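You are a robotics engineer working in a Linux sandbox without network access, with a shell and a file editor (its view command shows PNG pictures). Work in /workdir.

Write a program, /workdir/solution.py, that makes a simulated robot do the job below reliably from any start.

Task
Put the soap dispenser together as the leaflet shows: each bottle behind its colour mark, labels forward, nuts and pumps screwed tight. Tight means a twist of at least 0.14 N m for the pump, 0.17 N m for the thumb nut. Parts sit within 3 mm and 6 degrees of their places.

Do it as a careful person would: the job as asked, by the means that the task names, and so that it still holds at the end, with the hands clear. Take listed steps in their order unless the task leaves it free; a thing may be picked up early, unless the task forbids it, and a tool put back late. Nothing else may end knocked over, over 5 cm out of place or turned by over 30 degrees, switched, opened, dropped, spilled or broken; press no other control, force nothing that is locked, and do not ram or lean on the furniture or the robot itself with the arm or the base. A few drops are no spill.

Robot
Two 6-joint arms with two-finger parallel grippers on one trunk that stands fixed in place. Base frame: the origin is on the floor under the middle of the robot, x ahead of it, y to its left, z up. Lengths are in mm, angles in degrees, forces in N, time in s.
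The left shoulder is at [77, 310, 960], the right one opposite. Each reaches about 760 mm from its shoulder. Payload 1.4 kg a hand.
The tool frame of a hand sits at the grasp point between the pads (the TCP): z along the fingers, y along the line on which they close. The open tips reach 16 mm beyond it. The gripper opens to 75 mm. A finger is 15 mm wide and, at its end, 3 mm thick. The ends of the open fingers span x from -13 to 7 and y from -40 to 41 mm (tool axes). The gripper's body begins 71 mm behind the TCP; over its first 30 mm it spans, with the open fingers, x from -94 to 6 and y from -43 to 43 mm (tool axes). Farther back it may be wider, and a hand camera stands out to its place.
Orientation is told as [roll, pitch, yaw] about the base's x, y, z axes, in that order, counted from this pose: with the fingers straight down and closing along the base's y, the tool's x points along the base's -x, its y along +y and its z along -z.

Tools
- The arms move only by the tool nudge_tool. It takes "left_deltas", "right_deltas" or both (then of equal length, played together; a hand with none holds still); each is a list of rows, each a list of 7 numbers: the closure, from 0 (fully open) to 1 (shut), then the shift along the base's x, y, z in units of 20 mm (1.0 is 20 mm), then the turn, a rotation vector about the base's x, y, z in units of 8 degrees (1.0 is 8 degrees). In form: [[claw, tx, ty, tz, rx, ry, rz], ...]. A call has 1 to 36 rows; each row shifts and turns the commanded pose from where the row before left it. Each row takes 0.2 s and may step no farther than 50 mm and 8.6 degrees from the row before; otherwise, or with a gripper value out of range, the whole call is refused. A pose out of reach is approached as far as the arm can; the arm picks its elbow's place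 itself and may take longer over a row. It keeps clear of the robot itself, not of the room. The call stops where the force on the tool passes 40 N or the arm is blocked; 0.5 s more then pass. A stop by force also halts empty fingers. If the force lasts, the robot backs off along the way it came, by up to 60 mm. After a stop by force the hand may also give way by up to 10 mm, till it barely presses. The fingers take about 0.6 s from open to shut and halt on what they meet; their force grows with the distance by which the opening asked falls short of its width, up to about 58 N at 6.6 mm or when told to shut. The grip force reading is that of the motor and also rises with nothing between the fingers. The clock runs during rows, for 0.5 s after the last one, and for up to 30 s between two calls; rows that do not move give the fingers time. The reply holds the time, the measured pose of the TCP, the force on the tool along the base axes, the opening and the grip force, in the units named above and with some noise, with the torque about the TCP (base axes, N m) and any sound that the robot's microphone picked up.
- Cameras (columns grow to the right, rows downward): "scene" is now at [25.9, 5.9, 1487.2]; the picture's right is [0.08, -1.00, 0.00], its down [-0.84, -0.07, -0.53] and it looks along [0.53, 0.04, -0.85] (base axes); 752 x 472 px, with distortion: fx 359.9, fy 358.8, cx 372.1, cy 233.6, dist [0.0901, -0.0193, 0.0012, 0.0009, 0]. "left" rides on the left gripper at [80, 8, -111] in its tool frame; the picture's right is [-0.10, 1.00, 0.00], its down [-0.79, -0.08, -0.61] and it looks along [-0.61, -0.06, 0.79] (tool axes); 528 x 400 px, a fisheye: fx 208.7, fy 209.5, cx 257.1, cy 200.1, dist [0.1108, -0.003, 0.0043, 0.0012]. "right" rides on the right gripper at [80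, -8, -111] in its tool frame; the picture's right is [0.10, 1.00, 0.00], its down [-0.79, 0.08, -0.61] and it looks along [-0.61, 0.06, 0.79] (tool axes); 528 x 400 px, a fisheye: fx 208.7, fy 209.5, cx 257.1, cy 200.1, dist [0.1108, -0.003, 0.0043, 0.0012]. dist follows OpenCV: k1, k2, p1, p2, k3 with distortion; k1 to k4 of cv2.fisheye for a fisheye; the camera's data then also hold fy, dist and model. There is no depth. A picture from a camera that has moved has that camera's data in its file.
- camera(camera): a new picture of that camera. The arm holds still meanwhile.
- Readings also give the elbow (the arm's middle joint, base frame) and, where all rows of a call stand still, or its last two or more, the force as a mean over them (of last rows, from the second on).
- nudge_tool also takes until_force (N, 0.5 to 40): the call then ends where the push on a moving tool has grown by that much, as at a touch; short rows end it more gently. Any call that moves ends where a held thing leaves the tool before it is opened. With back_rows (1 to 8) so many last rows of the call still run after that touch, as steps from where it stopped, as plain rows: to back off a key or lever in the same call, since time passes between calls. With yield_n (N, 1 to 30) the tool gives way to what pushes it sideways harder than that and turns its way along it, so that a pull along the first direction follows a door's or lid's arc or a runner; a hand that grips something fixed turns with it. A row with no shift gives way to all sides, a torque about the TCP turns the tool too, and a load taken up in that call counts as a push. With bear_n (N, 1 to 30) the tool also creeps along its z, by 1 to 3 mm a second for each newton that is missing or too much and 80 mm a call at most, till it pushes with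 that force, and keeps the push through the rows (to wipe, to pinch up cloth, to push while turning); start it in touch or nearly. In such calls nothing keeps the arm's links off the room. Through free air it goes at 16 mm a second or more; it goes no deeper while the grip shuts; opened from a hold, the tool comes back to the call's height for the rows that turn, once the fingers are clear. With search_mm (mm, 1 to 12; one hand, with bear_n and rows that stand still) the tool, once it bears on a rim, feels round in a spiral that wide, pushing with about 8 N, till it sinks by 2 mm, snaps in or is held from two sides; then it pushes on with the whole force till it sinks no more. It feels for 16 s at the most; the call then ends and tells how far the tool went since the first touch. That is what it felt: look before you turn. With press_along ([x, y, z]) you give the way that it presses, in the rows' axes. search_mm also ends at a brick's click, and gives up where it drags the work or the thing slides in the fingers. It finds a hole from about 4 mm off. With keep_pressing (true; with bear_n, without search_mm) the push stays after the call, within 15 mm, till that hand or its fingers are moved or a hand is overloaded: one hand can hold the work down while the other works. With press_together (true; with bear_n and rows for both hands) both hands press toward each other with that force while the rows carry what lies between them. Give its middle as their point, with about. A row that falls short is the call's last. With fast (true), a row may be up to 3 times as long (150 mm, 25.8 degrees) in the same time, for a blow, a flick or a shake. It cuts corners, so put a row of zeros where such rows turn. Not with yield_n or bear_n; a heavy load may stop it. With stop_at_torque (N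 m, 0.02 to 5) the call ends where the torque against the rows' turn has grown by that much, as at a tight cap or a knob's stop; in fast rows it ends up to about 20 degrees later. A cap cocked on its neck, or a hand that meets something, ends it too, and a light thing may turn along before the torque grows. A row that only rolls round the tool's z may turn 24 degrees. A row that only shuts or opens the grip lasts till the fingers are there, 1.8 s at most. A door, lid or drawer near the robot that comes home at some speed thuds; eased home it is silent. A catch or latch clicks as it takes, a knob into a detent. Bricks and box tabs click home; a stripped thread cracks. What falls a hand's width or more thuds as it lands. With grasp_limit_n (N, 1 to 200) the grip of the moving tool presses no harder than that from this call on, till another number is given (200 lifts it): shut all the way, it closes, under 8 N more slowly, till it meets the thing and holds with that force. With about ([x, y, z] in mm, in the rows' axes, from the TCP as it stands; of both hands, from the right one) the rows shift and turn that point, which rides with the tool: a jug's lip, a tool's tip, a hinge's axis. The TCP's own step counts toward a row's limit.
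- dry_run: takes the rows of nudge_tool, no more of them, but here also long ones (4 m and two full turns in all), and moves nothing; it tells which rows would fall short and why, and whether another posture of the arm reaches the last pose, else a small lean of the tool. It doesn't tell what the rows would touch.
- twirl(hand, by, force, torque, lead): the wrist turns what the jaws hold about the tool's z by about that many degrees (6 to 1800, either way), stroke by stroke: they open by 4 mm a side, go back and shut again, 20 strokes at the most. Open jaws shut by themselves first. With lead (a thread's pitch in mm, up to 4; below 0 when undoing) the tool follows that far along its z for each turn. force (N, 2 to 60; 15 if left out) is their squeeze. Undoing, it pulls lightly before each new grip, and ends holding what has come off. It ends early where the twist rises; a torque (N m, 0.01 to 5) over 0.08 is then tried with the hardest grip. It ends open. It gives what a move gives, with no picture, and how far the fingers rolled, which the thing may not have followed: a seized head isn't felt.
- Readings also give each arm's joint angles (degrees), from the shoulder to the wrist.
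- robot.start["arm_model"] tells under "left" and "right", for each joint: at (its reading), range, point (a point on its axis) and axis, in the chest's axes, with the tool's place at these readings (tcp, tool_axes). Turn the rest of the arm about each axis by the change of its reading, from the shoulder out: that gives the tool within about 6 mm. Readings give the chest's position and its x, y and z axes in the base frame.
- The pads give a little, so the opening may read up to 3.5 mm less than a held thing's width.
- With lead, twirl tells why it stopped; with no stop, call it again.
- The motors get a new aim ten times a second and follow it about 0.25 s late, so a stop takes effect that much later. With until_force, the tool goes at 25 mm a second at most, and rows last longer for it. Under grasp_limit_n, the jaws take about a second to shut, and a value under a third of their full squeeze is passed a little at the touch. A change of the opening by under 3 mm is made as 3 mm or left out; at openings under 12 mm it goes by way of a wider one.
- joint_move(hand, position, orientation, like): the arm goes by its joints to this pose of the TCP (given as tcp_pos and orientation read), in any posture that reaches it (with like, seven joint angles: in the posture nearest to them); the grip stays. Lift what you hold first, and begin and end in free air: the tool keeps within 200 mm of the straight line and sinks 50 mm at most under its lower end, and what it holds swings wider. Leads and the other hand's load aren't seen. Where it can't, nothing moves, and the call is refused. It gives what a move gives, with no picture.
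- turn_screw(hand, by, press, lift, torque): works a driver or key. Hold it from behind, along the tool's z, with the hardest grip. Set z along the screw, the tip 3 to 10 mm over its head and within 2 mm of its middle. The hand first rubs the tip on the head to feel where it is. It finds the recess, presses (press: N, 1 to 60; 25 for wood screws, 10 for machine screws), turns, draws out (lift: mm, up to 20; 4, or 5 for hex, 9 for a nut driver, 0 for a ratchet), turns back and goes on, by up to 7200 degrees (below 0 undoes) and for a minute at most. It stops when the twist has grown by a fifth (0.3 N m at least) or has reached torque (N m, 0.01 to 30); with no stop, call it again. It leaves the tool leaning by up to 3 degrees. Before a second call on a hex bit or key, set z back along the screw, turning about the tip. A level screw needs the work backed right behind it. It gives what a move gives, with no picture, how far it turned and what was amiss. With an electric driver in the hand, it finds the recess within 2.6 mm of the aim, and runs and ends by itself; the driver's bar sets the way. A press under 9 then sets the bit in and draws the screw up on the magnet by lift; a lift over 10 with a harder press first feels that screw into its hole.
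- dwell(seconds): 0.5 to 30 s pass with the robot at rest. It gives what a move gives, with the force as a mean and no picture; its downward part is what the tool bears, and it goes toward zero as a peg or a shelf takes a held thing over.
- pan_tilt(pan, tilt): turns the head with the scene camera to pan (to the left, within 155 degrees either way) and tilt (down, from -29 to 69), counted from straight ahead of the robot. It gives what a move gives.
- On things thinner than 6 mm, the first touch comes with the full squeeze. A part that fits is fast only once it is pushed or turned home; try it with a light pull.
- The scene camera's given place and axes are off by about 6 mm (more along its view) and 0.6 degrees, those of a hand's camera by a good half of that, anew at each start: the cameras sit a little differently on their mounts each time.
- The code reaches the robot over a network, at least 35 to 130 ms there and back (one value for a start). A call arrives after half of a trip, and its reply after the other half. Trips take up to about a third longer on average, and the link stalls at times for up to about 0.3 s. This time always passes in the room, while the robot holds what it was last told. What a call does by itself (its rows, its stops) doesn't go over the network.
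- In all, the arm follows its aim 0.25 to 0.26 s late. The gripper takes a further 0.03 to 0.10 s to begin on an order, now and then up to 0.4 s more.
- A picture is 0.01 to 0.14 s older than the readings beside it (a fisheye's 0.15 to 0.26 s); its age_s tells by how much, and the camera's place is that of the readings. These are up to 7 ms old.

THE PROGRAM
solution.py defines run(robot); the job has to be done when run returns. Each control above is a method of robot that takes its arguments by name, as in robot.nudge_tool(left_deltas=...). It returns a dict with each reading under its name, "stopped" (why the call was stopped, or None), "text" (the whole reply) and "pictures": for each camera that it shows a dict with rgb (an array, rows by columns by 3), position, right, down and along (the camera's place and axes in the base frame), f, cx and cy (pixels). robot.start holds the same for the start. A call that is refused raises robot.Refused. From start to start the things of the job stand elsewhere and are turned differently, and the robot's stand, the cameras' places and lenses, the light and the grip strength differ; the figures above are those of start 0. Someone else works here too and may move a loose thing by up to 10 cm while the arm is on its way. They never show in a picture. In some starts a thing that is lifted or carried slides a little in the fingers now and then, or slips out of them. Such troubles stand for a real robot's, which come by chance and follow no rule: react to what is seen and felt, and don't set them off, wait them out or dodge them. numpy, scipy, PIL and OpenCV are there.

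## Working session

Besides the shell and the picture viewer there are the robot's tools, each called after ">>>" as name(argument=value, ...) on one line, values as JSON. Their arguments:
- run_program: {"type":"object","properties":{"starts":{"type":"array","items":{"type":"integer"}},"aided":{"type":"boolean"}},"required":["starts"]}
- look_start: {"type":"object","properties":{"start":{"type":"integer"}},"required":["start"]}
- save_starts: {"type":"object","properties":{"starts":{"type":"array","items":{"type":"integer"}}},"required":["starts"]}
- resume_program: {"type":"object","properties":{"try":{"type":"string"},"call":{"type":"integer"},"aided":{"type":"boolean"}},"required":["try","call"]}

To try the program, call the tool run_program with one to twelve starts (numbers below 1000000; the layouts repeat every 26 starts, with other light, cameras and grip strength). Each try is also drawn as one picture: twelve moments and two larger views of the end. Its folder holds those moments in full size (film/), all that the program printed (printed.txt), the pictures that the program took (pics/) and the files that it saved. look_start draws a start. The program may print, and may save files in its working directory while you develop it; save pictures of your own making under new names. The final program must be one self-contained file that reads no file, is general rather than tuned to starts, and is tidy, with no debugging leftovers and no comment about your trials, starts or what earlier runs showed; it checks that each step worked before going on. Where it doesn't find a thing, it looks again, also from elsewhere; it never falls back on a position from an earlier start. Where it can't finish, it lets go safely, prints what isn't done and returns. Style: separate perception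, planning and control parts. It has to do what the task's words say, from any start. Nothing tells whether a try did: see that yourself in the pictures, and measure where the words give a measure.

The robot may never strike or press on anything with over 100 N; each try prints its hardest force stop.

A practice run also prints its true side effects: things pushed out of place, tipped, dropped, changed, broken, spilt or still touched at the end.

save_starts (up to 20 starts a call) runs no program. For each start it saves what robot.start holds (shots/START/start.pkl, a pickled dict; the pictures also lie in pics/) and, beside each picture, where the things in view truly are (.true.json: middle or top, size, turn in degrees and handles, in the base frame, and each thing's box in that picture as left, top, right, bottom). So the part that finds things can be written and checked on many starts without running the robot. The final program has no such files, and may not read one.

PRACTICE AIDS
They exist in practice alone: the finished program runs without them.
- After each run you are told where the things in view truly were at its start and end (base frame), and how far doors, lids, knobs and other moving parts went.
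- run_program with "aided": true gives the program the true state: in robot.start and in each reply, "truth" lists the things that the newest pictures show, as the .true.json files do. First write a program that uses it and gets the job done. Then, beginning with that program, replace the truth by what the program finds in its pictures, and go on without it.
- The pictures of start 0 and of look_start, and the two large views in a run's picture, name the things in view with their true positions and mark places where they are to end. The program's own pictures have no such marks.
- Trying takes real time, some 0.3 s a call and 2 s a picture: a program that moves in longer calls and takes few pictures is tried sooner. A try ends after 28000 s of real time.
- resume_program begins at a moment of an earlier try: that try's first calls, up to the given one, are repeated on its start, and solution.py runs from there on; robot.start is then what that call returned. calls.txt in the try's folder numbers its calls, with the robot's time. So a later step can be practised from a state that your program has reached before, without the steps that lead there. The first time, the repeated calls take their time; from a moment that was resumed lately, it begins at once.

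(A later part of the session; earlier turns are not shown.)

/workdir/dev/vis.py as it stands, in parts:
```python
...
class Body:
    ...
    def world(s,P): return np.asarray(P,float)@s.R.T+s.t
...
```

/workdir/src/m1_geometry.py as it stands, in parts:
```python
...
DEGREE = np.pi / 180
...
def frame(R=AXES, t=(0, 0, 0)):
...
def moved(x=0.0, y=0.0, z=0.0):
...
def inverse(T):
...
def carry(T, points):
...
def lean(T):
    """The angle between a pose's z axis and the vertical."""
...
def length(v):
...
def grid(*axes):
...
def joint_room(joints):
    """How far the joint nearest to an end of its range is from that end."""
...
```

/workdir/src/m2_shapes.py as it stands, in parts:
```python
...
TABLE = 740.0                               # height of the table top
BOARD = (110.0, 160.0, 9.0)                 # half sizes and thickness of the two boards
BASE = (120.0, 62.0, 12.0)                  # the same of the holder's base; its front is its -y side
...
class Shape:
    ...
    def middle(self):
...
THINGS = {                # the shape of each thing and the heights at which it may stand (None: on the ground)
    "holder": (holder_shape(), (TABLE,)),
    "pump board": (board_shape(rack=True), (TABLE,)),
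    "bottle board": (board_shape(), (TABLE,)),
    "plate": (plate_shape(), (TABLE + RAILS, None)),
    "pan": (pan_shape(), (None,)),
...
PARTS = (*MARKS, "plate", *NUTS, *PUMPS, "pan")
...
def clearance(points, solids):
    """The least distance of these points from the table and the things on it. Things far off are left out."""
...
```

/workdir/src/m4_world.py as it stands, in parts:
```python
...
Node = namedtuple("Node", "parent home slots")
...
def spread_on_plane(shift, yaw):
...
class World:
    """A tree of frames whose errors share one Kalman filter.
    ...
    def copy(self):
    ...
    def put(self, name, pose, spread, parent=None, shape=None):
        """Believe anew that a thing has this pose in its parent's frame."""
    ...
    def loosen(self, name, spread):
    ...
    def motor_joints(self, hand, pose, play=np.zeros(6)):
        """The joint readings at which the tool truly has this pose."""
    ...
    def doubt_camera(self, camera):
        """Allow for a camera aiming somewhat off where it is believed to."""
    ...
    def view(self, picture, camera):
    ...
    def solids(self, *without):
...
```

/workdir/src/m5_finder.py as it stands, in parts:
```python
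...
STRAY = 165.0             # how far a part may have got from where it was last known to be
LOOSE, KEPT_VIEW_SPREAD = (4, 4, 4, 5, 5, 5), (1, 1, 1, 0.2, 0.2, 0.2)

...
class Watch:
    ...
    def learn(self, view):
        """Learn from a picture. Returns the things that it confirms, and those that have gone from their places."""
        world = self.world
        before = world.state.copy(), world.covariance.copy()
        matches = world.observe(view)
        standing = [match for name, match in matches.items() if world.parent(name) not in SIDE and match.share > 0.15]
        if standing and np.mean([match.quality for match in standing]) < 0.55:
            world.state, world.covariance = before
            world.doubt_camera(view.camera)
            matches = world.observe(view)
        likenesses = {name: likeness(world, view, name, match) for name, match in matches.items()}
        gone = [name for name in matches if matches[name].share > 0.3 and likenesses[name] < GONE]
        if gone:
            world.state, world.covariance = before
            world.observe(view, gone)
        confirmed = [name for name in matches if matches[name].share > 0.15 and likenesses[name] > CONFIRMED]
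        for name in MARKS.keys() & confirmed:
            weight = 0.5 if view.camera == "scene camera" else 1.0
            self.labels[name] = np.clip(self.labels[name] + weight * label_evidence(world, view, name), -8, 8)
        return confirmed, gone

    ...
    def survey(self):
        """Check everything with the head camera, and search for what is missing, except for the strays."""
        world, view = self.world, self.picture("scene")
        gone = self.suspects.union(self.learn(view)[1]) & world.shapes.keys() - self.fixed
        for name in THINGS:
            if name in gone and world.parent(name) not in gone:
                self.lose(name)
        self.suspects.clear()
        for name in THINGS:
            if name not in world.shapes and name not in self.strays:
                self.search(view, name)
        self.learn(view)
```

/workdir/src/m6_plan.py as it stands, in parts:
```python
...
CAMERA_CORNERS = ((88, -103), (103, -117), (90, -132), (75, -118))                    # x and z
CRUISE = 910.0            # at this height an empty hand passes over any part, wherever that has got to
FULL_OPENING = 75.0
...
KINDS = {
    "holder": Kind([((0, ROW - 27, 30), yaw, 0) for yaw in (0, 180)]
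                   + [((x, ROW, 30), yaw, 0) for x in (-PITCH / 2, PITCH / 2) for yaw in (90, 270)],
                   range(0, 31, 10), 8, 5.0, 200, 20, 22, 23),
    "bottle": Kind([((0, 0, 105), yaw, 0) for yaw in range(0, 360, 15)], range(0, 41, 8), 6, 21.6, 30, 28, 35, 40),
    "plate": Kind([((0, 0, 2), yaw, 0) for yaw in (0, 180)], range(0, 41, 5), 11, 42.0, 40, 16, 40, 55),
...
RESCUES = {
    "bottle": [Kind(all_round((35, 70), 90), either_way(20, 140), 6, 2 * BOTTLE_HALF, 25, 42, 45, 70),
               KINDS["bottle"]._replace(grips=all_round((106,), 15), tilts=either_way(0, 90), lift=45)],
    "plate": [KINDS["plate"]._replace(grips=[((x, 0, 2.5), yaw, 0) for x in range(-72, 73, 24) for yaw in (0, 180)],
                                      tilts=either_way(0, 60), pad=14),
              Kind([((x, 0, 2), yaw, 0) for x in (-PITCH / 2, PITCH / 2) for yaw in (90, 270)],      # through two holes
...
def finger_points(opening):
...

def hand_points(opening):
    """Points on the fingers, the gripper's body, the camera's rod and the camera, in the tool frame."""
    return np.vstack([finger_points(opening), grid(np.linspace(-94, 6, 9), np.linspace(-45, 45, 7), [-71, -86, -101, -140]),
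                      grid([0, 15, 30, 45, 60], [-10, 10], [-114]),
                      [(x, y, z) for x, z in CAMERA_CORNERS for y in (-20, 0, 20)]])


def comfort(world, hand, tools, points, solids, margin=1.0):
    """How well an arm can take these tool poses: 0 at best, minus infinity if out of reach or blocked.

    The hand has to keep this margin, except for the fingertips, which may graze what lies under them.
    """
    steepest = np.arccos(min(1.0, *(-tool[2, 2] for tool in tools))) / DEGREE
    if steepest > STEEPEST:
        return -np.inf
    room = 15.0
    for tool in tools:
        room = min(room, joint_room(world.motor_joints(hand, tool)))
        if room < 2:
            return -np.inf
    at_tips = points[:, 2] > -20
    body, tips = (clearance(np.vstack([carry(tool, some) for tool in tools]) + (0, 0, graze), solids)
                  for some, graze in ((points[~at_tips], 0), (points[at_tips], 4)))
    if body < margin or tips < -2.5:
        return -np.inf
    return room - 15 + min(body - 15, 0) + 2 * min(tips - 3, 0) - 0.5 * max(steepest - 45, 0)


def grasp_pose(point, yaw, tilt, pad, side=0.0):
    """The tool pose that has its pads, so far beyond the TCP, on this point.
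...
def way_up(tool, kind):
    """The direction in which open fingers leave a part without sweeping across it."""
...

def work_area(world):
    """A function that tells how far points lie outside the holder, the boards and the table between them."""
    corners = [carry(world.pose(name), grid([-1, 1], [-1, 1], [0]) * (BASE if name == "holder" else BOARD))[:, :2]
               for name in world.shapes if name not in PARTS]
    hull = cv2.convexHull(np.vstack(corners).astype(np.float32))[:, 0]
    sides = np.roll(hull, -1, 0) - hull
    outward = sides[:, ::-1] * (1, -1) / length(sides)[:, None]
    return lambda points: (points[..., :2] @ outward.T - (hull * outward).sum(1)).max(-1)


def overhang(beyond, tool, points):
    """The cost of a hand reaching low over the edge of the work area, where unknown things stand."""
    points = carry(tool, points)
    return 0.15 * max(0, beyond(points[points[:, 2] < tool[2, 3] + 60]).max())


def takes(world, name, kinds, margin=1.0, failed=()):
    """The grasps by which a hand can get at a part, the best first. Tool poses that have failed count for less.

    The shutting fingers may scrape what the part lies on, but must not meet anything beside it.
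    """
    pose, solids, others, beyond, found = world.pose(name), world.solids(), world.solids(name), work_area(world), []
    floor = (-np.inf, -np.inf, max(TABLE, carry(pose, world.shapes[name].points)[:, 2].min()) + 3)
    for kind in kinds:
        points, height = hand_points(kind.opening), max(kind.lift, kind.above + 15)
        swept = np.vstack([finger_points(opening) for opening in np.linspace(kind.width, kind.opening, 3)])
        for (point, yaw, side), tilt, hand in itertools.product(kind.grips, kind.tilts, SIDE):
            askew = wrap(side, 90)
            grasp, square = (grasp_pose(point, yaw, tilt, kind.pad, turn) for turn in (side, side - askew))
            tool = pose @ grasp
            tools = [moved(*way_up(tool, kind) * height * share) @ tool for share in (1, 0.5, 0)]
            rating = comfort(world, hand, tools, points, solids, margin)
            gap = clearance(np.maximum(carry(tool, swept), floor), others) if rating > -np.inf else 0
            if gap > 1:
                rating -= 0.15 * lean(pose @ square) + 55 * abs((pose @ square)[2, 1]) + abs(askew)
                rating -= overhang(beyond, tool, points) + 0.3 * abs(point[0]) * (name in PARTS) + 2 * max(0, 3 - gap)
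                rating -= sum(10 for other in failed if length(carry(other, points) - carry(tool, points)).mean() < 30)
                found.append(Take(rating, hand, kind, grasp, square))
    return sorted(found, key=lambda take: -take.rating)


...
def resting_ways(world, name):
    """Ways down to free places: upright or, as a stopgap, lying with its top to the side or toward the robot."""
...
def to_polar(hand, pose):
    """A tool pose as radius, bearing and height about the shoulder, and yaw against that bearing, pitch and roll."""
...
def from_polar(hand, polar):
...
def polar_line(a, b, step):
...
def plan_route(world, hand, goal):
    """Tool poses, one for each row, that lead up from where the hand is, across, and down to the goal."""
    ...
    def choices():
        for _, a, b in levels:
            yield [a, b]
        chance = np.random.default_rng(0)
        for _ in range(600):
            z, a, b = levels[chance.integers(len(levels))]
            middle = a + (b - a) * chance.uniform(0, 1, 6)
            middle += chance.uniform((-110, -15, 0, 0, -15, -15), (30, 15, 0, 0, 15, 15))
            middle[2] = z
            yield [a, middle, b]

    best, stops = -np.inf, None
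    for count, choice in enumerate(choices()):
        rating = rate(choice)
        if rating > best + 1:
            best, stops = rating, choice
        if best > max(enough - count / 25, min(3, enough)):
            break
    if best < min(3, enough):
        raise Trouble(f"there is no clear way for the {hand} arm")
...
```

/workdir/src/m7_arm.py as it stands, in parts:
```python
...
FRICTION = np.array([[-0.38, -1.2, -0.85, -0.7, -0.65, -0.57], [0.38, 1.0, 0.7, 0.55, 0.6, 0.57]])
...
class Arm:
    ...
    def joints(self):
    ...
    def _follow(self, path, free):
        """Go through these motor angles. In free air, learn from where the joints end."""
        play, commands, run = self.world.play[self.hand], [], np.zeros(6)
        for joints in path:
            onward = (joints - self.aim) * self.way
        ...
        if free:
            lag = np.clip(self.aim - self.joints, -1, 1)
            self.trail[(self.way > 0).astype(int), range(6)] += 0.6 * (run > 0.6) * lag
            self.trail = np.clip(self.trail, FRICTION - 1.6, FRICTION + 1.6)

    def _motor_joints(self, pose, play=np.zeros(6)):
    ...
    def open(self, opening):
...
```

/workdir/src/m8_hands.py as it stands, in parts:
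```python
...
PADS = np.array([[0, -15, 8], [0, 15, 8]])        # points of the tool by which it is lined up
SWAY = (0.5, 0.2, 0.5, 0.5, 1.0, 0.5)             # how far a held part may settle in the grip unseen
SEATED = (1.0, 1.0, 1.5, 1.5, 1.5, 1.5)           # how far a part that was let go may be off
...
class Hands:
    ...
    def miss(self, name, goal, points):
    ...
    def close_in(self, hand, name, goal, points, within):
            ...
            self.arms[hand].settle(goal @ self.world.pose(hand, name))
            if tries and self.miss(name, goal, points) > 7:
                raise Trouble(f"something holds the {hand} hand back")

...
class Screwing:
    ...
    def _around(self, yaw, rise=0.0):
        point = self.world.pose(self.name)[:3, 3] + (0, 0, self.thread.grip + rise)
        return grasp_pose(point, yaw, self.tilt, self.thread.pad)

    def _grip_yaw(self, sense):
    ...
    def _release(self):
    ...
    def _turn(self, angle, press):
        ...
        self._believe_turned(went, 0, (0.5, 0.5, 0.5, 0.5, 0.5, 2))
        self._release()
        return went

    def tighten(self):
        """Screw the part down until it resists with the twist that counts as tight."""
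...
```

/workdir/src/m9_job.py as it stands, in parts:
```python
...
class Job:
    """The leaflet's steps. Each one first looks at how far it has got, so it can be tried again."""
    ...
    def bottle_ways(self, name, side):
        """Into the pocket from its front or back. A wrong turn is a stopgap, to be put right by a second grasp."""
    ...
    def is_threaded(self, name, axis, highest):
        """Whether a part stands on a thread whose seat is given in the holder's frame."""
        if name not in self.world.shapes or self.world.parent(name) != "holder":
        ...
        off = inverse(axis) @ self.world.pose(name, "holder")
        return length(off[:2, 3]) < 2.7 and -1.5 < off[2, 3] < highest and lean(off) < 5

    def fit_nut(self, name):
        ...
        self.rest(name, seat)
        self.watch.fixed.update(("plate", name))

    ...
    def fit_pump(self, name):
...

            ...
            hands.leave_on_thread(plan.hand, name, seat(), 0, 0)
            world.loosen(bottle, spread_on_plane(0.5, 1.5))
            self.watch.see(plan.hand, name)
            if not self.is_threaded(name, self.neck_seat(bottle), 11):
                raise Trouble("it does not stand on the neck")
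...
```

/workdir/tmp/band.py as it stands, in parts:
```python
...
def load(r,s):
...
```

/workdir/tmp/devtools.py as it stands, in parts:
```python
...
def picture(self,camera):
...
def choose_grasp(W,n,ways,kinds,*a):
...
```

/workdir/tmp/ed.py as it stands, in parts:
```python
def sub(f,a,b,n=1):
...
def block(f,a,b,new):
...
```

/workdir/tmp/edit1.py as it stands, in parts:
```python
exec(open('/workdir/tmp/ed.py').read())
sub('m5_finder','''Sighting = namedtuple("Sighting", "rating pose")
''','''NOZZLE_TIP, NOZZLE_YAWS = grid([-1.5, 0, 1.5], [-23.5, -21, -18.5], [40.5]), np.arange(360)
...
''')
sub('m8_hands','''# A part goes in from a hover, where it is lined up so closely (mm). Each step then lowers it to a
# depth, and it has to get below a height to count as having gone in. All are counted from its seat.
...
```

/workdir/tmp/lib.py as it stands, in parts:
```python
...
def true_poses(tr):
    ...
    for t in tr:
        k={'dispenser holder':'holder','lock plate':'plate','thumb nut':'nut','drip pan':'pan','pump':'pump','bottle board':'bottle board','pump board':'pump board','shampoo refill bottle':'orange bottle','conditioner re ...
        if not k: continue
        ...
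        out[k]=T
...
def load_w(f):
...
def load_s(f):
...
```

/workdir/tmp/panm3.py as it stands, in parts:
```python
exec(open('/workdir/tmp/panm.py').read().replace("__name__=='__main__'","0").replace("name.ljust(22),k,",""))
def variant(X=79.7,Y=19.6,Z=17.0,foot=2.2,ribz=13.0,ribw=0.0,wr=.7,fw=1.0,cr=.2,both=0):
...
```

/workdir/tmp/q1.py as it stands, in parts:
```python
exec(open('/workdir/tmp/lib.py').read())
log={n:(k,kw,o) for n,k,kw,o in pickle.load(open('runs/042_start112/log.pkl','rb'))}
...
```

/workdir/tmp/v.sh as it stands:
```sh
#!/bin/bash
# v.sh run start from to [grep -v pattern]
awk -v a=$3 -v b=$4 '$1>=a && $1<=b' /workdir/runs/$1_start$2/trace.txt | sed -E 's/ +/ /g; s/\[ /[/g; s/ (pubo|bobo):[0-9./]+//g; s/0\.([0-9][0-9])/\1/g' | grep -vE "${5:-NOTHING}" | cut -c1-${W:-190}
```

```bash
cd /workdir && cat > tmp/q2.py <<'E'
exec(open('/workdir/tmp/lib.py').read())
def job_from(ck):
    Wd,A,j,w,h,first,n=pickle.load(open(ck,'rb'))
    W=World.__new__(World);W.__dict__=Wd;W.nodes={k:Node(*v) for k,v in W.nodes.items()};W.shapes={k:THINGS[k][0] for k in W.shapes}
    J=Job.__new__(Job);J.world=W;return J,w
def diag(W,hand,goal):
    a,b=to_polar(hand,W.pose(hand)),to_polar(hand,goal)
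    print('from',a.round(0),W.joints[hand].round(0));print('to  ',b.round(0),W.motor_joints(hand,goal).round(0))
    held,points=W.held(hand),hand_points(W.openings[hand])
    if held: points=np.vstack([points,carry(W.pose(held,hand),W.shapes[held].points)])
    for z in np.arange(max(a[2],b[2]),1030,20):
        aa,bb=a.copy(),b.copy();aa[2]=bb[2]=z
        L=[aa]+polar_line(aa,bb,14)
        print(' z',round(z),'room',[int(joint_room(W.motor_joints(hand,from_polar(hand,p)))) for p in L[::3]],'clear',[int(min(99,clearance(carry(from_polar(hand,p),points),W.solids(held)))) for p in L[::3]])
    t=time.time()
    try: print('rows',len(plan_route(W,hand,goal)),time.time()-t)
    except Trouble as e: print(e)
if __name__=='__main__':
    J,w=job_from('runs/042_start107/ck_0060.pkl');W=J.world
    plan=choose_grasp(W,'white bottle',J.bottle_ways('white bottle',2),[KINDS['bottle']],6,[])
    entry=inverse(W.pose('holder'))@plan.way.poses[0]
    W,cam,pic,tr=load_w('runs/042_start107/w_0070.pkl')
    diag(W,'left',W.pose('holder')@entry@W.pose('left','white bottle'))
    for f in ('0105','0158'):
        W,views,n,place,tr,rating,pose=load_s(f'runs/042_start105/s_{f}.pkl')
        W.put(n,pose,np.ones(6),None,THINGS[n][0])
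        p=choose_grasp(W,n,resting_ways(W,n),RESCUES['bottle'],2,[])
        tool=W.pose(n)@p.grasp;print(p.kind.width,lean(tool),p.rating,p.way.cost)
        diag(W,'left',moved(*way_up(tool,p.kind)*(p.kind.above+15))@tool)
E
OMP_NUM_THREADS=1 python3 tmp/q2.py
```

```text
from [ 448.   27.  889. -111.   -0.   -2.] [  22.   42.   69.   73.   -1. -104.]
to   [394. -41. 913.  60.   0.  -0.] [-35.  33.  77.  71.  -2.  56.]
 z 913 room [10, 10, 9, 9, 8, 8, 8, 8, 8, 9, 10, 12, 13, 14, 15, 16, 17] clear [60, 60, 23, -2, -15, -16, 1, 60, 61, 61, 25, -7, -10, -17, -8, 5, 15]
 z 933 room [5, 5, 4, 4, 4, 3, 3, 3, 3, 4, 5, 7, 8, 10, 11, 12, 12] clear [80, 80, 23, -2, -15, -16, 1, 80, 81, 81, 25, -7, -10, -17, -8, 6, 15]
 z 953 room [0, 0, 0, 0, -1, -1, -2, -2, -1, 0, 0, 2, 3, 5, 6, 7, 8] clear [99, 99, 24, 2, -1, -2, 6, 99, 99, 99, 26, 0, 0, 0, 0, 6, 22]
 z 973 room [-4, -5, -6, -6, -7, -8, -8, -9, -8, -7, -5, -3, -1, 0, 1, 2, 3] clear [99, 99, 33, 13, -1, -2, 18, 99, 99, 99, 33, 9, 2, -3, 7, 20, 30]
 z 993 room [-11, -12, -13, -14, -16, -18, -22, -21, -21, -17, -13, -10, -8, -5, -4, -2, -1] clear [99, 99, 44, 22, 18, 17, 25, 99, 99, 99, 48, 19, 15, 15, 16, 32, 45]
 z 1013 room [-22, -26, -25, -25, -25, -24, -24, -23, -23, -23, -23, -23, -17, -13, -10, -8, -7] clear [99, 99, 99, 99, 99, 99, 99, 99, 99, 99, 99, 99, 99, 99, 99, 99, 99]
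there is no clear way for the left arm
47.6 40.003695147127594 -26.587717188826186 3.5891509898576945
from [ 480.   13.  939. -100.    3.   19.] [  8.  29.  81.  51.   0. -93.]
to   [484.  24. 835. 100.  40.  -1.] [ 42.  61.  62.  63. -41.  83.]
 z 939 room [24, 30, 31, 26, 16, 0, -17, -18, -22, -27, -30, -31, -32, -32, -30, -27, -24, -19, -7, 5] clear [99, 99, 99, 99, 99, 99, 99, 99, 99, 99, 99, 99, 99, 99, 99, 99, 99, 99, 99, 99]
 z 959 room [24, 30, 27, 21, 11, -17, -17, -19, -24, -28, -31, -33, -34, -33, -32, -29, -26, -21, -17, 1] clear [99, 99, 99, 99, 99, 99, 99, 99, 99, 99, 99, 99, 99, 99, 99, 99, 99, 99, 99, 99]
 z 979 room [24, 26, 22, 16, 5, -17, -17, -21, -26, -30, -33, -35, -35, -35, -34, -31, -27, -23, -19, -4] clear [99, 99, 99, 99, 99, 99, 99, 99, 99, 99, 99, 99, 99, 99, 99, 99, 99, 99, 99, 99]
 z 999 room [23, 21, 17, 10, -3, -17, -18, -23, -28, -32, -35, -36, -37, -37, -35, -33, -29, -25, -21, -13] clear [99, 99, 99, 99, 99, 99, 99, 99, 99, 99, 99, 99, 99, 99, 99, 99, 99, 99, 99, 99]
 z 1019 room [17, 15, 11, 3, -17, -17, -20, -25, -29, -33, -36, -38, -39, -38, -37, -34, -31, -27, -23, -20] clear [99, 99, 99, 99, 99, 99, 99, 99, 99, 99, 99, 99, 99, 99, 99, 99, 99, 99, 99, 99]
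there is no clear way for the left arm
47.6 30.004254959877272 -20.782420995003026 4.077211988296387
from [456.  21. 938. -99.   3.  19.] [ 16.  24.  88.  49.   0. -92.]
to   [484.  24. 835. 100.  30.  -1.] [ 39.  57.  63.  62. -31.  87.]
 z 938 room [25, 31, 34, 29, 21, 10, -17, -17, -20, -23, -26, -27, -28, -27, -26, -23, -20, -17, -5, 5] clear [99, 99, 99, 99, 99, 99, 99, 99, 99, 99, 99, 99, 99, 99, 99, 99, 99, 99, 99, 99]
 z 958 room [25, 31, 30, 25, 17, 5, -17, -18, -22, -25, -28, -29, -30, -29, -28, -25, -22, -19, -17, 0] clear [99, 99, 99, 99, 99, 99, 99, 99, 99, 99, 99, 99, 99, 99, 99, 99, 99, 99, 99, 99]
 z 978 room [25, 28, 25, 20, 12, -1, -17, -20, -24, -27, -29, -31, -31, -31, -29, -27, -24, -21, -18, -7] clear [99, 99, 99, 99, 99, 99, 99, 99, 99, 99, 99, 99, 99, 99, 99, 99, 99, 99, 99, 99]
 z 998 room [25, 24, 20, 15, 6, -17, -17, -21, -25, -29, -31, -33, -33, -33, -31, -29, -26, -23, -20, -17] clear [99, 99, 99, 99, 99, 99, 99, 99, 99, 99, 99, 99, 99, 99, 99, 99, 99, 99, 99, 99]
 z 1018 room [20, 19, 15, 9, 0, -17, -19, -23, -27, -30, -33, -34, -35, -34, -33, -31, -28, -25, -22, -19] clear [99, 99, 99, 99, 99, 99, 99, 99, 99, 99, 99, 99, 99, 99, 99, 99, 99, 99, 99, 99]
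there is no clear way for the left arm
```

```bash
cd /workdir && W=170 tmp/v.sh 042 111 405 475 'settle|slide|travel' | head -70; cat tmp/ed.py
```

```text
 405 1024 stroke left to 0.0 of 245.0 twists [-01, -02, -03] free 07 h 1.96
 408 1027 see l holder:84/19/83 grbo:81/71/78 whbo:72/34/64 senu:62/1.00/54 plate:78/35/76
 408 1027 second nut on holder T(108.3 23.2 116 y111 t0) err(-0.9 -1.2 0.4 y0 l0) 
 409 1036 shut_on left second nut 32.0
 410 1037 opening 23.8
 413 1047 stroke left to 0.0 of 245.0 twists [01, -04, 0.0] free 07 h 1.26
 416 1050 see l holder:84/20/84 grbo:83/72/81 whbo:74/36/68 senu:63/1.00/58 plate:78/34/76
 416 1050 second nut on holder T(108.3 23.2 116 y-132 t0) err(-0.9 -1.2 -0.2 y0 l0) 
 417 1059 shut_on left second nut 32.0
 418 1060 opening 23.1
 430 1080 stroke left to 0.0 of 245.0 twists [01, 0.0, 0.0, 01, -04, -05, 0.0, -01, 01, 01, 0.0, 0.0] free 07 h 59
 433 1083 see l holder:84/19/83 grbo:80/72/75 whbo:71/33/63 senu:60/1.00/55 plate:77/34/75
 433 1083 second nut on holder T(108.3 23.2 115 y-22 t0) err(-0.9 -1.1 0.1 y0 l0) 
 434 1091 shut_on left second nut 32.0
 435 1093 opening 23.8
 444 1108 STOP nudge_tool stopped in row 4 (left hand): the force on the tool passed its limit at 68 N (the readings are from after the stop); the commanded pose is now t
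 444 1108 TROUBLE in _stroke the left arm was stopped: stopped in row 4 (left hand): the force on the tool passed its limit at 68 N (the readings are from after the stop)
 444 1108 clear
 448 1114 JOINTMOVE
 451 1124 see s holder:47/53/43 pan:82/1.00/81 fipu:72/96/66 sepu:70/97/65 thpu:68/96/65 orbo:71/68/68 !grbo:32/70/31 whbo:58/70/51 finu:62/1.00/58 !senu:26/1.00/12 plate
 451 1124 second nut on holder T(108.4 21.0 114 y94 t0) err(-1.0 1.1 1.1 y0 l0) 
 451 1124 lose second nut
 451 1124 see s holder:47/56/44 pan:82/1.00/81 fipu:72/96/66 sepu:70/97/65 thpu:68/96/65 orbo:72/68/69 !grbo:35/70/32 whbo:59/70/52 finu:64/1.00/60 plate:43/78/41
 452 1124 see s holder:46/56/43 pan:82/1.00/81 fipu:71/96/66 sepu:69/97/64 thpu:68/96/65 orbo:73/68/70 !grbo:36/70/33 whbo:60/70/53 finu:64/1.00/62 plate:43/78/40
 456 1139 see l holder:44/47/37 sepu:71/97/66 thpu:68/97/59 grbo:34/71/29 whbo:44/63/28 !plate:24/65/22
 458 1147 see l holder:57/22/55 fipu:77/36/74 grbo:75/59/73 plate:50/41/45
 460 1151 see l holder:59/32/56 fipu:69/85/68 sepu:72/91/67 thpu:70/91/69 orbo:48/73/30 grbo:43/69/40 whbo:46/73/38 finu:60/39/55 plate:34/69/29
 460 1151 find_stray second nut 4 rating 78 18s
 460 1151 stray second nut True holder T(108.4 21.0 114 y94 t0) err(0.3 -5.0 1.3 y0 l1)
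 460 1151 plan second nut left w 24.0 tilt 0.0 at take 64 at place 0.0 rating -71 cost 0.0 0s
 460 1151 take second nut
 460 1151 grip second nut
 463 1178 see l holder:42/31/31 pan:78/1.00/77 fipu:72/29/67 thpu:55/14/54 !grbo:22/66/13 whbo:44/61/27 !plate:22/62/16 senu:78/1.00/77
 463 1178 second nut on holder T(108.4 21.0 114 y94 t0) err(1.9 -6.9 1.7 y0 l1) 
 463 1178 line_up left left 1.8 second nut
 465 1181 see l holder:39/28/26 pan:81/1.00/80 fipu:54/14/54 !grbo:27/60/20 whbo:52/44/44 !plate:31/49/27 senu:76/1.00/74
 465 1181 second nut on holder T(108.4 21.0 114 y94 t0) err(1.9 -6.9 1.8 y0 l1) 
 466 1185 shut_on left second nut 40
 467 1186 opening 23.8
 467 1186 lift left second nut
 471 1191 see l holder:37/29/31 pan:82/1.00/82 fipu:54/14/54 !grbo:11/33/09 !whbo:27/31/25 plate:11/30/10 senu:77/56/71
 471 1191 second nut on left T(102.9 22.4 129 y95 t4) err(-0.9 -6.5 0.4 y-0 l2) grip [-0.3 -0. 21.9 -154.6 -89.2 4.1] 
 471 1191 bring left second nut
 472 1196 STOP nudge_tool stopped in row 12 (left hand): the held thing left the tool; the commanded pose is now the measured one
 472 1196 clear
 472 1196 lose second nut
def sub(f,a,b,n=1):
    p='/workdir/src/'+f+'.py' if '/' not in f else f;s=open(p).read()
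    assert s.count(a)>=1,('missing',f,a[:70])
    assert n==0 or s.count(a)==n,('count',f,a[:70],s.count(a))
    open(p,'w').write(s.replace(a,b))
def block(f,a,b,new):
    p='/workdir/src/'+f+'.py' if '/' not in f else f;s=open(p).read();i=s.index(a);j=s.index(b,i+1) if b else len(s)
    open(p,'w').write(s[:i]+new+s[j:])
```

```bash
cd /workdir && python3 tmp/lg.py 042 111 434 450; python3 tmp/p4.py 042 111 434 446 left 2>&1 | tail -15
```

```text
434 l 36 cl 0.44 1091.4 [246.0, 71.1, 870.8] w 42.5 g 0.0 F [2.8, -1.6, 1.1] Tz -0.05
435 l 3 cl 1.00 1093.4 [246.0, 71.2, 870.7] w 23.8 g 30.8 F [2.1, -2.5, 0.0] Tz -0.06
436 l 5 cl 1.00 1095.0 [246.4, 71.8, 870.0] w 23.8 g 30.2 F [-3.1, 1.7, 0.3] Tz 0.01
437 l 5 cl 1.00 1096.6 [244.6, 70.4, 869.5] w 23.8 g 30.2 F [-2.3, 2.3, 0.9] Tz 0.09
438 l 5 cl 1.00 1098.2 [244.1, 70.3, 869.1] w 23.8 g 29.7 F [-3.4, 2.0, 0.0] Tz 0.08
439 l 5 cl 1.00 1099.8 [243.3, 70.1, 868.7] w 23.8 g 29.9 F [-2.4, 2.5, 0.3] Tz 0.04
440 l 5 cl 1.00 1101.4 [242.6, 70.1, 868.3] w 23.8 g 29.9 F [-2.7, 3.4, -0.4] Tz 0.03
441 l 5 cl 1.00 1103.0 [241.8, 70.2, 868.3] w 23.8 g 29.6 F [-2.9, 2.8, -0.2] Tz 0.05
442 l 5 cl 1.00 1104.6 [241.2, 70.3, 868.2] w 23.8 g 30.0 F [-2.9, 3.2, -0.4] Tz 0.09
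443 l 5 cl 1.00 1106.7 [241.4, 68.8, 868.8] w 22.4 g 27.3 F [2.2, -3.3, 1.7] Tz 0.11
444 l 5 cl 1.00 1108.0 [239.7, 56.9, 872.7] w 8.5 g 0.0 F [-1.8, 3.1, 0.3] Tz -0.01
445 l 4 cl 1.00 1109.4 [238.4, 56.7, 871.8] w 0.0 g 0.9 F [-1.9, 3.2, -0.2] Tz -0.02
446 l 3 cl 0.79 1110.8 [238.4, 56.5, 871.9] w 16.0 g 0.1 F [-1.1, 1.5, 0.4] Tz -0.03
447 l 9 cl 0.79 1113.2 [240.0, 54.4, 919.4] w 16.0 g 0.1 F [-0.2, -0.9, -1.6] Tz -0.07
449 l 36 cl 0.79 1121.9 [224.6, 544.9, 987.8] w 16.0 g 0.0 F [2.1, 2.8, 2.0] Tz 0.0
450 l 7 cl 0.79 1123.9 [192.5, 563.6, 988.4] w 16.0 g 0.1 F [1.5, 3.0, 1.4] Tz -0.05
434 nudge 36 q [-43.   5. 125.  49.  -1. 115.] cmd-q [-0.3 -1.2  1.  -1.1  0.3  0.8] dp [-0. -0.  1.] F [ 3. -2.  1.]
435 nudge 3 q [-43.   5. 125.  48.  -1. 116.] cmd-q [-0.2 -0.9  0.6 -0.7  0.3  0.5] dp [-0. -0.  1.] F [ 2. -2.  0.]
436 nudge 5 q [-42.   8. 122.  49.  -1.  97.] cmd-q [ 0.4  0.7 -0.6 -0.   0.2 -0.9] dp [ 3.  0. -1.] F [-3.  2.  0.]
437 nudge 5 q [-42.  11. 119.  50.  -1.  80.] cmd-q [-0.2  0.9 -0.9  0.2  0.3 -1.5] dp [ 2. -1. -1.] F [-2.  2.  1.]
438 nudge 5 q [-43.  13. 116.  50.  -1.  62.] cmd-q [-0.3  1.1 -1.1  0.5  0.3 -1.1] dp [ 2. -2. -1.] F [-3.  2.  0.]
439 nudge 5 q [-45.  15. 113.  51.  -1.  46.] cmd-q [-0.3  0.9 -1.   0.4  0.3 -1.1] dp [ 2. -1. -1.] F [-2.  2.  0.]
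440 nudge 5 q [-47.  17. 111.  51.  -1.  30.] cmd-q [-0.2  0.7 -0.8  0.2  0.2 -1. ] dp [ 2. -2. -1.] F [-3.  3. -0.]
441 nudge 5 q [-49.  18. 110.  52.  -1.  14.] cmd-q [-0.3  0.7 -0.8  0.2  0.3 -1. ] dp [ 2. -2. -1.] F [-3.  3. -0.]
442 nudge 5 q [-51.  18. 109.  52.  -1.  -1.] cmd-q [-0.3  0.8 -0.8  0.3  0.3 -1.1] dp [ 2. -2. -1.] F [-3.  3. -0.]
443 nudge 5 q [-54.  17. 110.  51.  -1. -17.] cmd-q [-0.2 -0.9  1.  -0.7  0.4 -1.1] dp [-0.  2.  0.] F [ 2. -3.  2.]
444 nudge 5 q [-56.  15. 112.  49.  -3. -26.] cmd-q [0. 0. 0. 0. 0. 0.] dp [0. 0. 0.] F [-2.  3.  0.]
445 nudge 4 q [-55.  15. 112.  48.  -4. -25.] cmd-q [-0.2 -0.3 -0.1 -0.1  0.6 -1.1] dp [ 2. -1.  2.] F [-2.  3. -0.]
446 nudge 3 q [-55.  15. 112.  48.  -4. -25.] cmd-q [-0.2 -0.3 -0.1 -0.   0.4 -1.4] dp [ 2. -0.  2.] F [-1.  2.  0.]
```

```bash
cd /workdir && cat > tmp/q3.py <<'E'
import pickle,glob,numpy as np
for d in sorted(glob.glob('runs/042_start*'))+sorted(glob.glob('runs/040_start*')):
    try: log=pickle.load(open(d+'/log.pkl','rb'))
    except Exception: continue
    cur=[];out=[]
    for n,k,kw,o in log:
        if k!='nudge_tool': continue
        h='left' if 'left_deltas' in kw else 'right';rows=kw[h+'_deltas'];w=o[h+'_gripper_width'];p=o[h+'_tcp_pos']
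        if rows[0][0]==1: cur.append((n,w,o[h+'_wrist_torque'][2],p[2]))
        else:
            if len(cur)>4 and 21<cur[0][1]<25.5 and abs(cur[0][3]-cur[-1][3])<6 and cur[0][3]>850:
                ws=np.array([c[1] for c in cur]);ts=np.array([c[2] for c in cur])
                if ws.max()-ws.min()>0.7 or ts.max()>.3: out.append('%d: '%cur[0][0]+' '.join('%.1f/%d'%(w,100*t) for w,t in zip(ws[-7:],ts[-7:])))
            cur=[]
    print(d,*out,sep='\n   ')
E
python3 tmp/q3.py | head -70
```

```text
runs/042_start102
   190: 23.4/-3 22.4/6 22.4/7 22.4/4 22.0/3
   198: 23.4/-8 23.4/6 22.4/4 22.4/5 22.4/-2
   206: 23.4/-9 23.4/8 23.1/7 22.4/8 22.4/2
   214: 23.4/-4 23.1/9 22.4/5 22.4/9 22.4/0
   222: 23.4/-4 23.4/8 22.4/5 22.4/8 22.4/-3
   230: 23.4/8 23.1/8 22.4/4 22.4/2 22.4/8 22.4/4 22.4/-2
   244: 22.4/6 22.4/5 22.4/3 22.4/6 22.4/10 22.4/10 22.4/1
   263: 23.4/8 22.8/-1 22.8/10 22.4/30 22.4/56 22.8/56 22.8/14
   318: 23.4/-2 23.4/9 23.4/10 22.4/5 22.4/1
   379: 23.4/6 23.4/8 23.4/13 22.4/23 22.4/48 22.4/56 22.4/5
runs/042_start103
   289: 22.5/10 22.5/2 22.5/6 22.5/24 22.5/47 23.1/45 23.1/5
   334: 23.4/0 22.5/4 22.5/6 22.5/7 22.5/-2
   367: 23.7/-4 23.4/6 22.5/5 22.5/7 22.5/0
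   407: 23.4/10 23.4/7 22.5/7 22.5/13 22.2/33 22.2/40 22.2/5
runs/042_start104
   235: 23.5/6 23.5/4 23.1/7 22.4/17 22.4/46 22.4/64 22.4/12
   308: 23.1/0 22.8/5 22.4/5 22.4/6 22.4/-2
   316: 23.5/-4 23.5/7 23.1/7 22.4/7 22.4/-1
   355: 23.1/6 23.1/3 22.4/7 22.4/21 22.4/46 22.4/50 22.4/9
runs/042_start105
runs/042_start106
   231: 23.2/-1 22.4/7 22.4/10 22.4/7 22.4/-2
   239: 22.0/6 22.0/11 22.0/8 22.0/10 22.0/4 22.0/9 22.0/0
   258: 22.0/5 22.0/7 22.0/5 22.0/17 22.0/41 22.4/48 22.4/11
   366: 23.2/1 22.4/5 22.4/6 22.4/5 22.4/-2
   374: 23.2/-5 22.4/11 22.4/7 22.4/4 22.4/2
   399: 23.2/-2 22.4/7 22.4/8 22.4/5 22.4/-4
   416: 23.2/-3 22.4/4 22.4/0 22.4/6 22.4/-4
   458: 22.4/5 22.4/8 22.4/7 22.4/27 22.4/42 23.2/46 23.2/7
runs/042_start107
   237: 23.2/-3 23.2/7 22.3/4 22.3/8 22.3/4
   253: 22.3/6 22.3/6 22.3/5 22.3/9 22.3/3 22.3/8 22.3/5
   272: 23.7/6 23.7/9 23.2/10 22.3/25 22.3/52 23.0/44 23.0/15
   323: 23.2/2 23.2/8 23.0/2 22.3/7 22.3/2
   331: 23.5/-6 23.5/6 22.3/9 22.3/6 22.3/2
   363: 23.7/-8 23.7/6 23.2/3 22.3/8 22.3/-1
   371: 23.7/9 23.7/1 23.5/6 23.5/3 23.2/8 22.3/4 22.3/-1
   386: 23.5/4 23.5/6 23.5/7 22.3/4 22.3/20 22.3/28 22.3/3
   405: 23.7/-5 22.1/28 22.3/60 22.8/62 22.8/13
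runs/042_start108
   242: 22.5/6 22.5/7 22.5/6 22.5/11 22.5/40 22.5/53 22.5/5
   350: 23.5/5 23.2/3 23.2/6 23.0/5 22.5/5 22.5/5 22.5/4
   361: 23.7/0 23.7/4 23.7/13 22.3/18 22.3/44 22.3/52 22.3/7
runs/042_start109
   234: 23.2/-7 22.1/6 22.1/4 22.1/8 22.1/-1
   269: 22.1/6 22.1/9 22.1/11 22.1/6 22.1/6 22.1/10 22.1/1
   288: 24.0/7 24.0/6 23.8/11 22.1/14 22.4/42 22.7/44 22.7/10
   360: 23.8/-1 23.5/7 22.1/6 22.1/7 22.1/2
   368: 23.8/-1 23.5/4 23.5/8 22.1/4 22.1/1
   376: 23.8/-2 23.5/5 23.5/7 22.1/9 22.1/5
   384: 23.8/-3 23.5/12 23.5/9 22.1/3 22.1/-1
   392: 23.5/8 23.2/6 22.4/8 22.1/4 22.1/7 22.1/10 22.1/0
   405: 22.1/3 22.1/6 22.1/8 22.1/7 22.1/6 22.1/9 22.1/-1
   424: 23.8/-2 23.8/10 23.0/4 22.1/22 22.4/48 23.2/41 23.2/6
runs/042_start110
   196: 23.8/-4 23.8/5 23.5/10 22.3/8 22.1/-2
   228: 22.3/7 22.3/10 22.3/6 22.3/7 22.3/7 22.3/5 22.3/-2
   243: 23.5/6 22.3/7 22.3/9 22.3/7 22.1/22 22.1/30 22.1/6
   320: 23.0/-1 22.3/6 22.3/9 22.3/7 22.1/1
   352: 22.3/7 22.3/7 22.3/10 22.3/5 22.3/7 22.3/8 22.1/5
   382: 22.3/9 22.3/8 22.3/12 22.3/27 22.6/54 23.5/41 23.5/6
runs/042_start111
   247: 23.5/-8 22.4/8 22.4/7 22.4/9 22.4/2
   255: 23.5/-9 22.1/11 22.1/7 22.1/6 22.1/-1
   263: 23.5/-5 22.1/7 22.1/5 22.1/4 22.1/-2
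   271: 23.1/-8 22.4/5 22.4/7 22.1/6 22.1/1
   279: 22.1/12 22.1/4 22.1/11 22.1/4 22.1/10 22.1/8 22.1/1
   294: 22.4/9 22.4/6 22.4/9 22.4/4 22.4/7 22.4/0 22.4/-4Exception ignored on flushing sys.stdout:
BrokenPipeError: [Errno 32] Broken pipe
```

```bash
cd /workdir && rm -rf tmp/src_old8 && cp -r src tmp/src_old8 && (OMP_NUM_THREADS=1 python3 tmp/fake.py 100 101 102 103 104 105 106 107 108 109 110 111 112 > tmp/fk_a0.txt 2>&1 &) && OMP_NUM_THREADS=1 python3 tmp/fake.py 113 114 115 116 117 118 119 120 121 122 123 124 125 > tmp/fk_b0.txt 2>&1; sleep 5; cat tmp/fk_a0.txt tmp/fk_b0.txt | cut -c1-330 | head -8
```

```text
The dispenser is put together.
100 sim 1889 pics 166 cpu 17 room 3.7 hoho:l0>0[0,0|19,25] grbo:l0>0[0,0|20,25] whbo:l0>0[0,0|20,18] orbo:l0>0[0,0|20,23] plpl:l25>25[-4,0|24,20] finu:r10>10[-1,0|25,25] (l0 240) senu:r40>40[-6,0|25,16] (l10 230) fipu:r30>30[-5,0|13,19] (l10 230) sepu:r40>40[-6,0|14,15] (l10 220) thpu:r20>20[-4,-7|13,7] (l10 230) papa:l0>16[0,-1
The dispenser is put together.
101 sim 1808 pics 160 cpu 17 room 3.7 hoho:l0>0[0,0|19,25] grbo:l0>0[0,0|20,25] whbo:l0>0[0,0|20,24] orbo:l8>8[-1,0|20,24] plpl:l0>0[0,0|25,19] finu:l20>20[-3,0|25,25] (l10 230) senu:r10>10[-1,-1|15,25] (l0 240) fipu:l40>40[-6,0|14,25] (l10 230) sepu:r25>25[-5,0|13,14] (l10 230) thpu:r20>20[-4,0|13,14] (l10 230) papa:l0>16[0,-12
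The dispenser is put together.
102 sim 1757 pics 157 cpu 15 room 2.9 hoho:l0>0[0,0|19,25] grbo:l0>0[0,0|20,25] whbo:l16>16[-2,0|19,21] orbo:l40>40[-6,0|19,15] plpl:r15>15[-2,0|25,20] finu:r0>0[0,0|25,22] (r0 240) senu:r40>40[-6,0|25,18] (l0 240) fipu:r40>40[-6,0|14,25] (l10 230) sepu:r30>30[-5,0|13,25] (l10 230) thpu:r30>30[-5,0|13,25] (l10 230) papa:l20>23[-
The dispenser is put together.
103 sim 1758 pics 161 cpu 20 room 1.9 hoho:l0>0[0,0|19,25] grbo:l0>0[0,0|20,25] whbo:l8>8[-1,0|20,24] orbo:l0>0[0,0|20,23] plpl:l0>0[0,0|25,19] finu:r10>10[-1,0|25,25] (l0 245) senu:l30>30[-4,0|25,14] (l0 240) fipu:r30>30[-5,0|13,19] (l10 230) sepu:r25>25[-5,-1|13,13] (l10 230) thpu:r20>20[-4,0|13,14] (l10 230) papa:l10>17[-3,-1
```

```bash
cd /workdir && python3 - <<'E'
exec(open('/workdir/tmp/ed.py').read())
block('m6_plan','def hand_points(opening):','def comfort(','''def hand_points(opening):
    """Points on the fingers, the gripper's body, the wrist, the camera's rod and the camera, in the tool frame."""
    wrist = [(WRIST_X + radius * np.cos(angle), radius * np.sin(angle), z)
             for z, radius in WRIST_SECTIONS for angle in np.arange(0, 360, 30) * DEGREE]
    return np.vstack([finger_points(opening), grid(np.linspace(-94, 6, 9), np.linspace(-45, 45, 7), [-71, -86, -101, -140]),
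                      wrist, grid([0, 15, 30, 45, 60], [-10, 10], [-114]),
                      [(x, y, z) for x, z in CAMERA_CORNERS for y in (-20, 0, 20)]])


''')
sub('m6_plan','''CRUISE = 910.0 ''','''WRIST_X, WRIST_SECTIONS = -44.0, ((-155, 76), (-185, 64), (-215, 58))                 # z and radius
CRUISE = 910.0 ''')
block('m6_plan','def work_area(world):','def takes(','''def work_area(world):
    """A function that tells how far points lie outside the holder, the boards and the table between them."""
    corners = [carry(world.pose(name), grid([-1, 1], [-1, 1], [0]) * (BASE if name == "holder" else BOARD))[:, :2]
               for name in world.shapes if name not in PARTS]
    hull = cv2.convexHull(np.vstack(corners).astype(np.float32))[:, 0]
    sides = np.roll(hull, -1, 0) - hull
    outward = sides[:, ::-1] * (1, -1) / length(sides)[:, None]

    def beyond(points, toward_robot=True):
        distances = points[..., :2] @ outward.T - (hull * outward).sum(1)
        return distances[..., toward_robot | (outward[:, 0] > -0.7)].max(-1)

    return beyond


def overhang(beyond, tool, points):
    """The cost of a hand reaching over the edge of the work area, where unknown things stand, most of all low down."""
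    points = carry(tool, points)
    level, low = points[points[:, 2] < tool[2, 3] + 60], points[points[:, 2] < TABLE + 100]
    return 0.15 * max(0, beyond(level).max()) + beyond(low, toward_robot=False).max(initial=30) - 30


''')
sub('m6_plan','''                rating -= sum(10 for other in failed if length(carry(other, points) - carry(tool, points)).mean() < 30)
''','''                rating -= sum(20 * np.exp(-length(carry(other, points) - carry(tool, points)).mean() / 40) for other in failed)
''')
block('m6_plan','''        chance = np.random.default_rng(0)''','''    best, stops = -np.inf, None''','''        chance = np.random.default_rng(0)
        for count in range(600):
            z, a, b = levels[chance.integers(len(levels))]
            if count < 150 or count % 2:
                middles = [a + (b - a) * chance.uniform(0, 1, 6)
                           + chance.uniform((-110, -15, 0, 0, -15, -15), (30, 15, 0, 0, 15, 15))]
            else:         # draw in toward the shoulder first, and reach out again last
                middles = [end + (other - end) * chance.uniform(0, 0.25, 6)
                           + chance.uniform((-200, -8, 0, 0, 0, 0), (0, 8, 0, 0, 0, 0)) for end, other in ((a, b), (b, a))]
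            yield [a, *(np.r_[middle[:2], z, middle[3:]] for middle in middles), b]

''')
sub('m7_arm','''            lag = np.clip(self.aim - self.joints, -1, 1)
            self.trail[(self.way > 0).astype(int), range(6)] += 0.6 * (run > 0.6) * lag
            self.trail = np.clip(self.trail, FRICTION - 1.6, FRICTION + 1.6)
''','''            most = 3 if self.closure == 1 else 1      # a load makes the joints sag
            lag = np.clip(self.aim - self.joints, -most, most)
            self.trail[(self.way > 0).astype(int), range(6)] += 0.6 * (run > 0.6) * lag
            self.trail = np.clip(self.trail, FRICTION - 1.6 * most, FRICTION + 1.6 * most)
''')
sub('m8_hands','''            if tries and self.miss(name, goal, points) > 7:''','''            if tries > (name != hand) and self.miss(name, goal, points) > 7:''')
sub('m8_hands','''        return grasp_pose(point, yaw, self.tilt, self.thread.pad)
''','''        return grasp_pose(point, yaw, self.tilt, self.thread.pad) @ moved(x=-PAD_MIDDLE)
''')
sub('m8_hands','''SWAY = (''','''PAD_MIDDLE = -2.0                                 # along the tool's x
SWAY = (''')
sub('m8_hands','''            self._release()
            if self.height < 1.2 and''','''            self._release()
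            if self.height < self.thread.start - 3:
                self.hands.watch.fixed.add(self.name)
            if self.height < 1.2 and''')
sub('m5_finder','''            world.doubt_camera(view.camera)
            matches''','''            world.doubt_camera(view.camera)
            if "holder" in matches:
                world.loosen("holder", JOLT)
            matches''')
sub('m5_finder','''LOOSE, KEPT_VIEW_SPREAD''','''JOLT = spread_on_plane(4, 1.5)            # how far a knock may have moved the holder
LOOSE, KEPT_VIEW_SPREAD''')
sub('m5_finder','''        world, view = self.world, self.picture("scene")
        gone =''','''        world, view = self.world, self.picture("scene")
        if "holder" in world.shapes:
            world.loosen("holder", JOLT)
        gone =''')
sub('m9_job','''        """Whether a part stands on a thread whose seat is given in the holder's frame."""''','''        """Whether a part stands on a thread whose seat is given in the holder's frame. The lower it is, the surer."""''')
sub('m9_job','''        return length(off[:2, 3]) < 2.7 and -1.5 < off[2, 3] < highest and lean(off) < 5''','''        across = np.clip(highest - off[2, 3], 2.7, 8)
        return length(off[:2, 3]) < across and -1.5 < off[2, 3] < highest and lean(off) < 5''')
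E
sed -i 's/self.watch.fixed.update(("plate", name))/self.watch.fixed.add("plate")/' src/m9_job.py; grep -n "fixed" src/*.py; OMP_NUM_THREADS=1 python3 tmp/q2.py | grep -v '^ z'
```

```text
src/m5_finder.py:307:        self.fixed = set()        # parts that can no longer leave the holder
src/m5_finder.py:396:        gone = self.suspects.union(self.learn(view)[1]) & world.shapes.keys() - self.fixed
src/m8_hands.py:411:                self.hands.watch.fixed.add(self.name)
src/m9_job.py:279:        self.watch.fixed.update(MARKS)
src/m9_job.py:306:        self.watch.fixed.add("plate")
src/m9_job.py:344:        self.watch.fixed.add(name)
from [ 448.   27.  889. -111.   -0.   -2.] [  22.   42.   69.   73.   -1. -104.]
to   [394. -41. 913.  60.   0.  -0.] [-35.  33.  77.  71.  -2.  56.]
rows 41 4.068390846252441
47.6 0.5960864567359432 -4.013428744851408 65.25581765652436
from [ 480.   13.  939. -100.    3.   19.] [  8.  29.  81.  51.   0. -93.]
to   [485.  24. 836. -79.   0.   1.] [ 20.  59.  49.  72.  -1. -73.]
rows 8 0.044283151626586914
47.6 0.53059019344212 -3.9407354483565973 65.2384136004857
from [456.  21. 938. -99.   3.  19.] [ 16.  24.  88.  49.   0. -92.]
to   [484.  24. 836. -79.  -0.   1.] [ 20.  59.  49.  72.  -1. -73.]
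rows 7 0.04297471046447754
```

```bash
cd /workdir && python3 - <<'E'
exec(open('/workdir/tmp/ed.py').read())
sub('m9_job','''        world.loosen(bottle, spread_on_plane(0.5, 1.5))
        self.watch.fixed.add(name)
''','''        world.loosen(bottle, spread_on_plane(0.5, 1.5))
''')
E
cat > tmp/q4.py <<'E'
exec(open('/workdir/tmp/q2.py').read().split("if __name__")[0])
for f,p in (('0105',[484,24,835,100,40,-1]),('0158',[484,24,835,100,30,-1])):
    W,views,n,place,tr,rating,pose=load_s(f'runs/042_start105/s_{f}.pkl')
    diag(W,'left',from_polar('left',np.array(p,float)))
E
OMP_NUM_THREADS=1 python3 tmp/q4.py | grep -v '^ z'
(OMP_NUM_THREADS=1 python3 tmp/fake.py 100 101 102 103 104 105 106 107 108 109 110 111 112 > tmp/fk_a1.txt 2>&1 &) && OMP_NUM_THREADS=1 python3 tmp/fake.py 113 114 115 116 117 118 119 120 121 122 123 124 125 > tmp/fk_b1.txt 2>&1; sleep 15
python3 - <<'E'
def rd(t): return {l.split()[0]:l for x in 'ab' for l in open(f'/workdir/tmp/fk_{x}{t}.txt') if l[0].isdigit()}
import re
A,B=rd(0),rd(1)
for x in 'ab': print([l for l in open(f'/workdir/tmp/fk_{x}1.txt') if not l[0].isdigit() and 'put together' not in l])
for k in A:
    f=lambda s:re.findall(r'\w+:[lr]B?\d+>\d+\S*|\([lr]\d+ \d+\)|\w+:NONE',s)
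    a,b=f(A[k]),f(B.get(k,''))
    g=lambda s:s.split('[')[0]
    print(k,' '.join(B[k].split()[1:9]),[(x,y) for x,y in zip(a,b) if g(x)!=g(y)])
E
```

```text
from [ 480.   13.  939. -100.    3.   19.] [  8.  29.  81.  51.   0. -93.]
to   [484.  24. 835. 100.  40.  -1.] [ 42.  60.  62.  62. -41.  84.]
there is no clear way for the left arm
from [456.  21. 938. -99.   3.  19.] [ 16.  24.  88.  49.   0. -92.]
to   [484.  24. 835. 100.  30.  -1.] [ 39.  57.  63.  61. -32.  87.]
there is no clear way for the left arm
[]
[]
100 sim 1885 pics 166 cpu 17 room 3.5 []
101 sim 1809 pics 160 cpu 14 room 3.4 []
102 sim 1756 pics 157 cpu 14 room 2.7 []
103 sim 1758 pics 161 cpu 22 room 1.5 []
104 sim 1763 pics 159 cpu 17 room 2.5 []
105 sim 1791 pics 159 cpu 14 room 2.6 []
106 sim 1812 pics 161 cpu 16 room 2.7 []
107 sim 1745 pics 161 cpu 28 room 1.6 []
108 sim 1742 pics 157 cpu 13 room 2.6 []
109 sim 1792 pics 159 cpu 17 room 2.7 []
110 sim 1864 pics 168 cpu 15 room 3.4 []
111 sim 1759 pics 165 cpu 16 room 2.5 [('papa:l0>16[-6,-12|25,5]', 'papa:l16>16[-20,-12|24,5]')]Traceback (most recent call last):
  File "<stdin>", line 9, in <module>
KeyError: '112'
```

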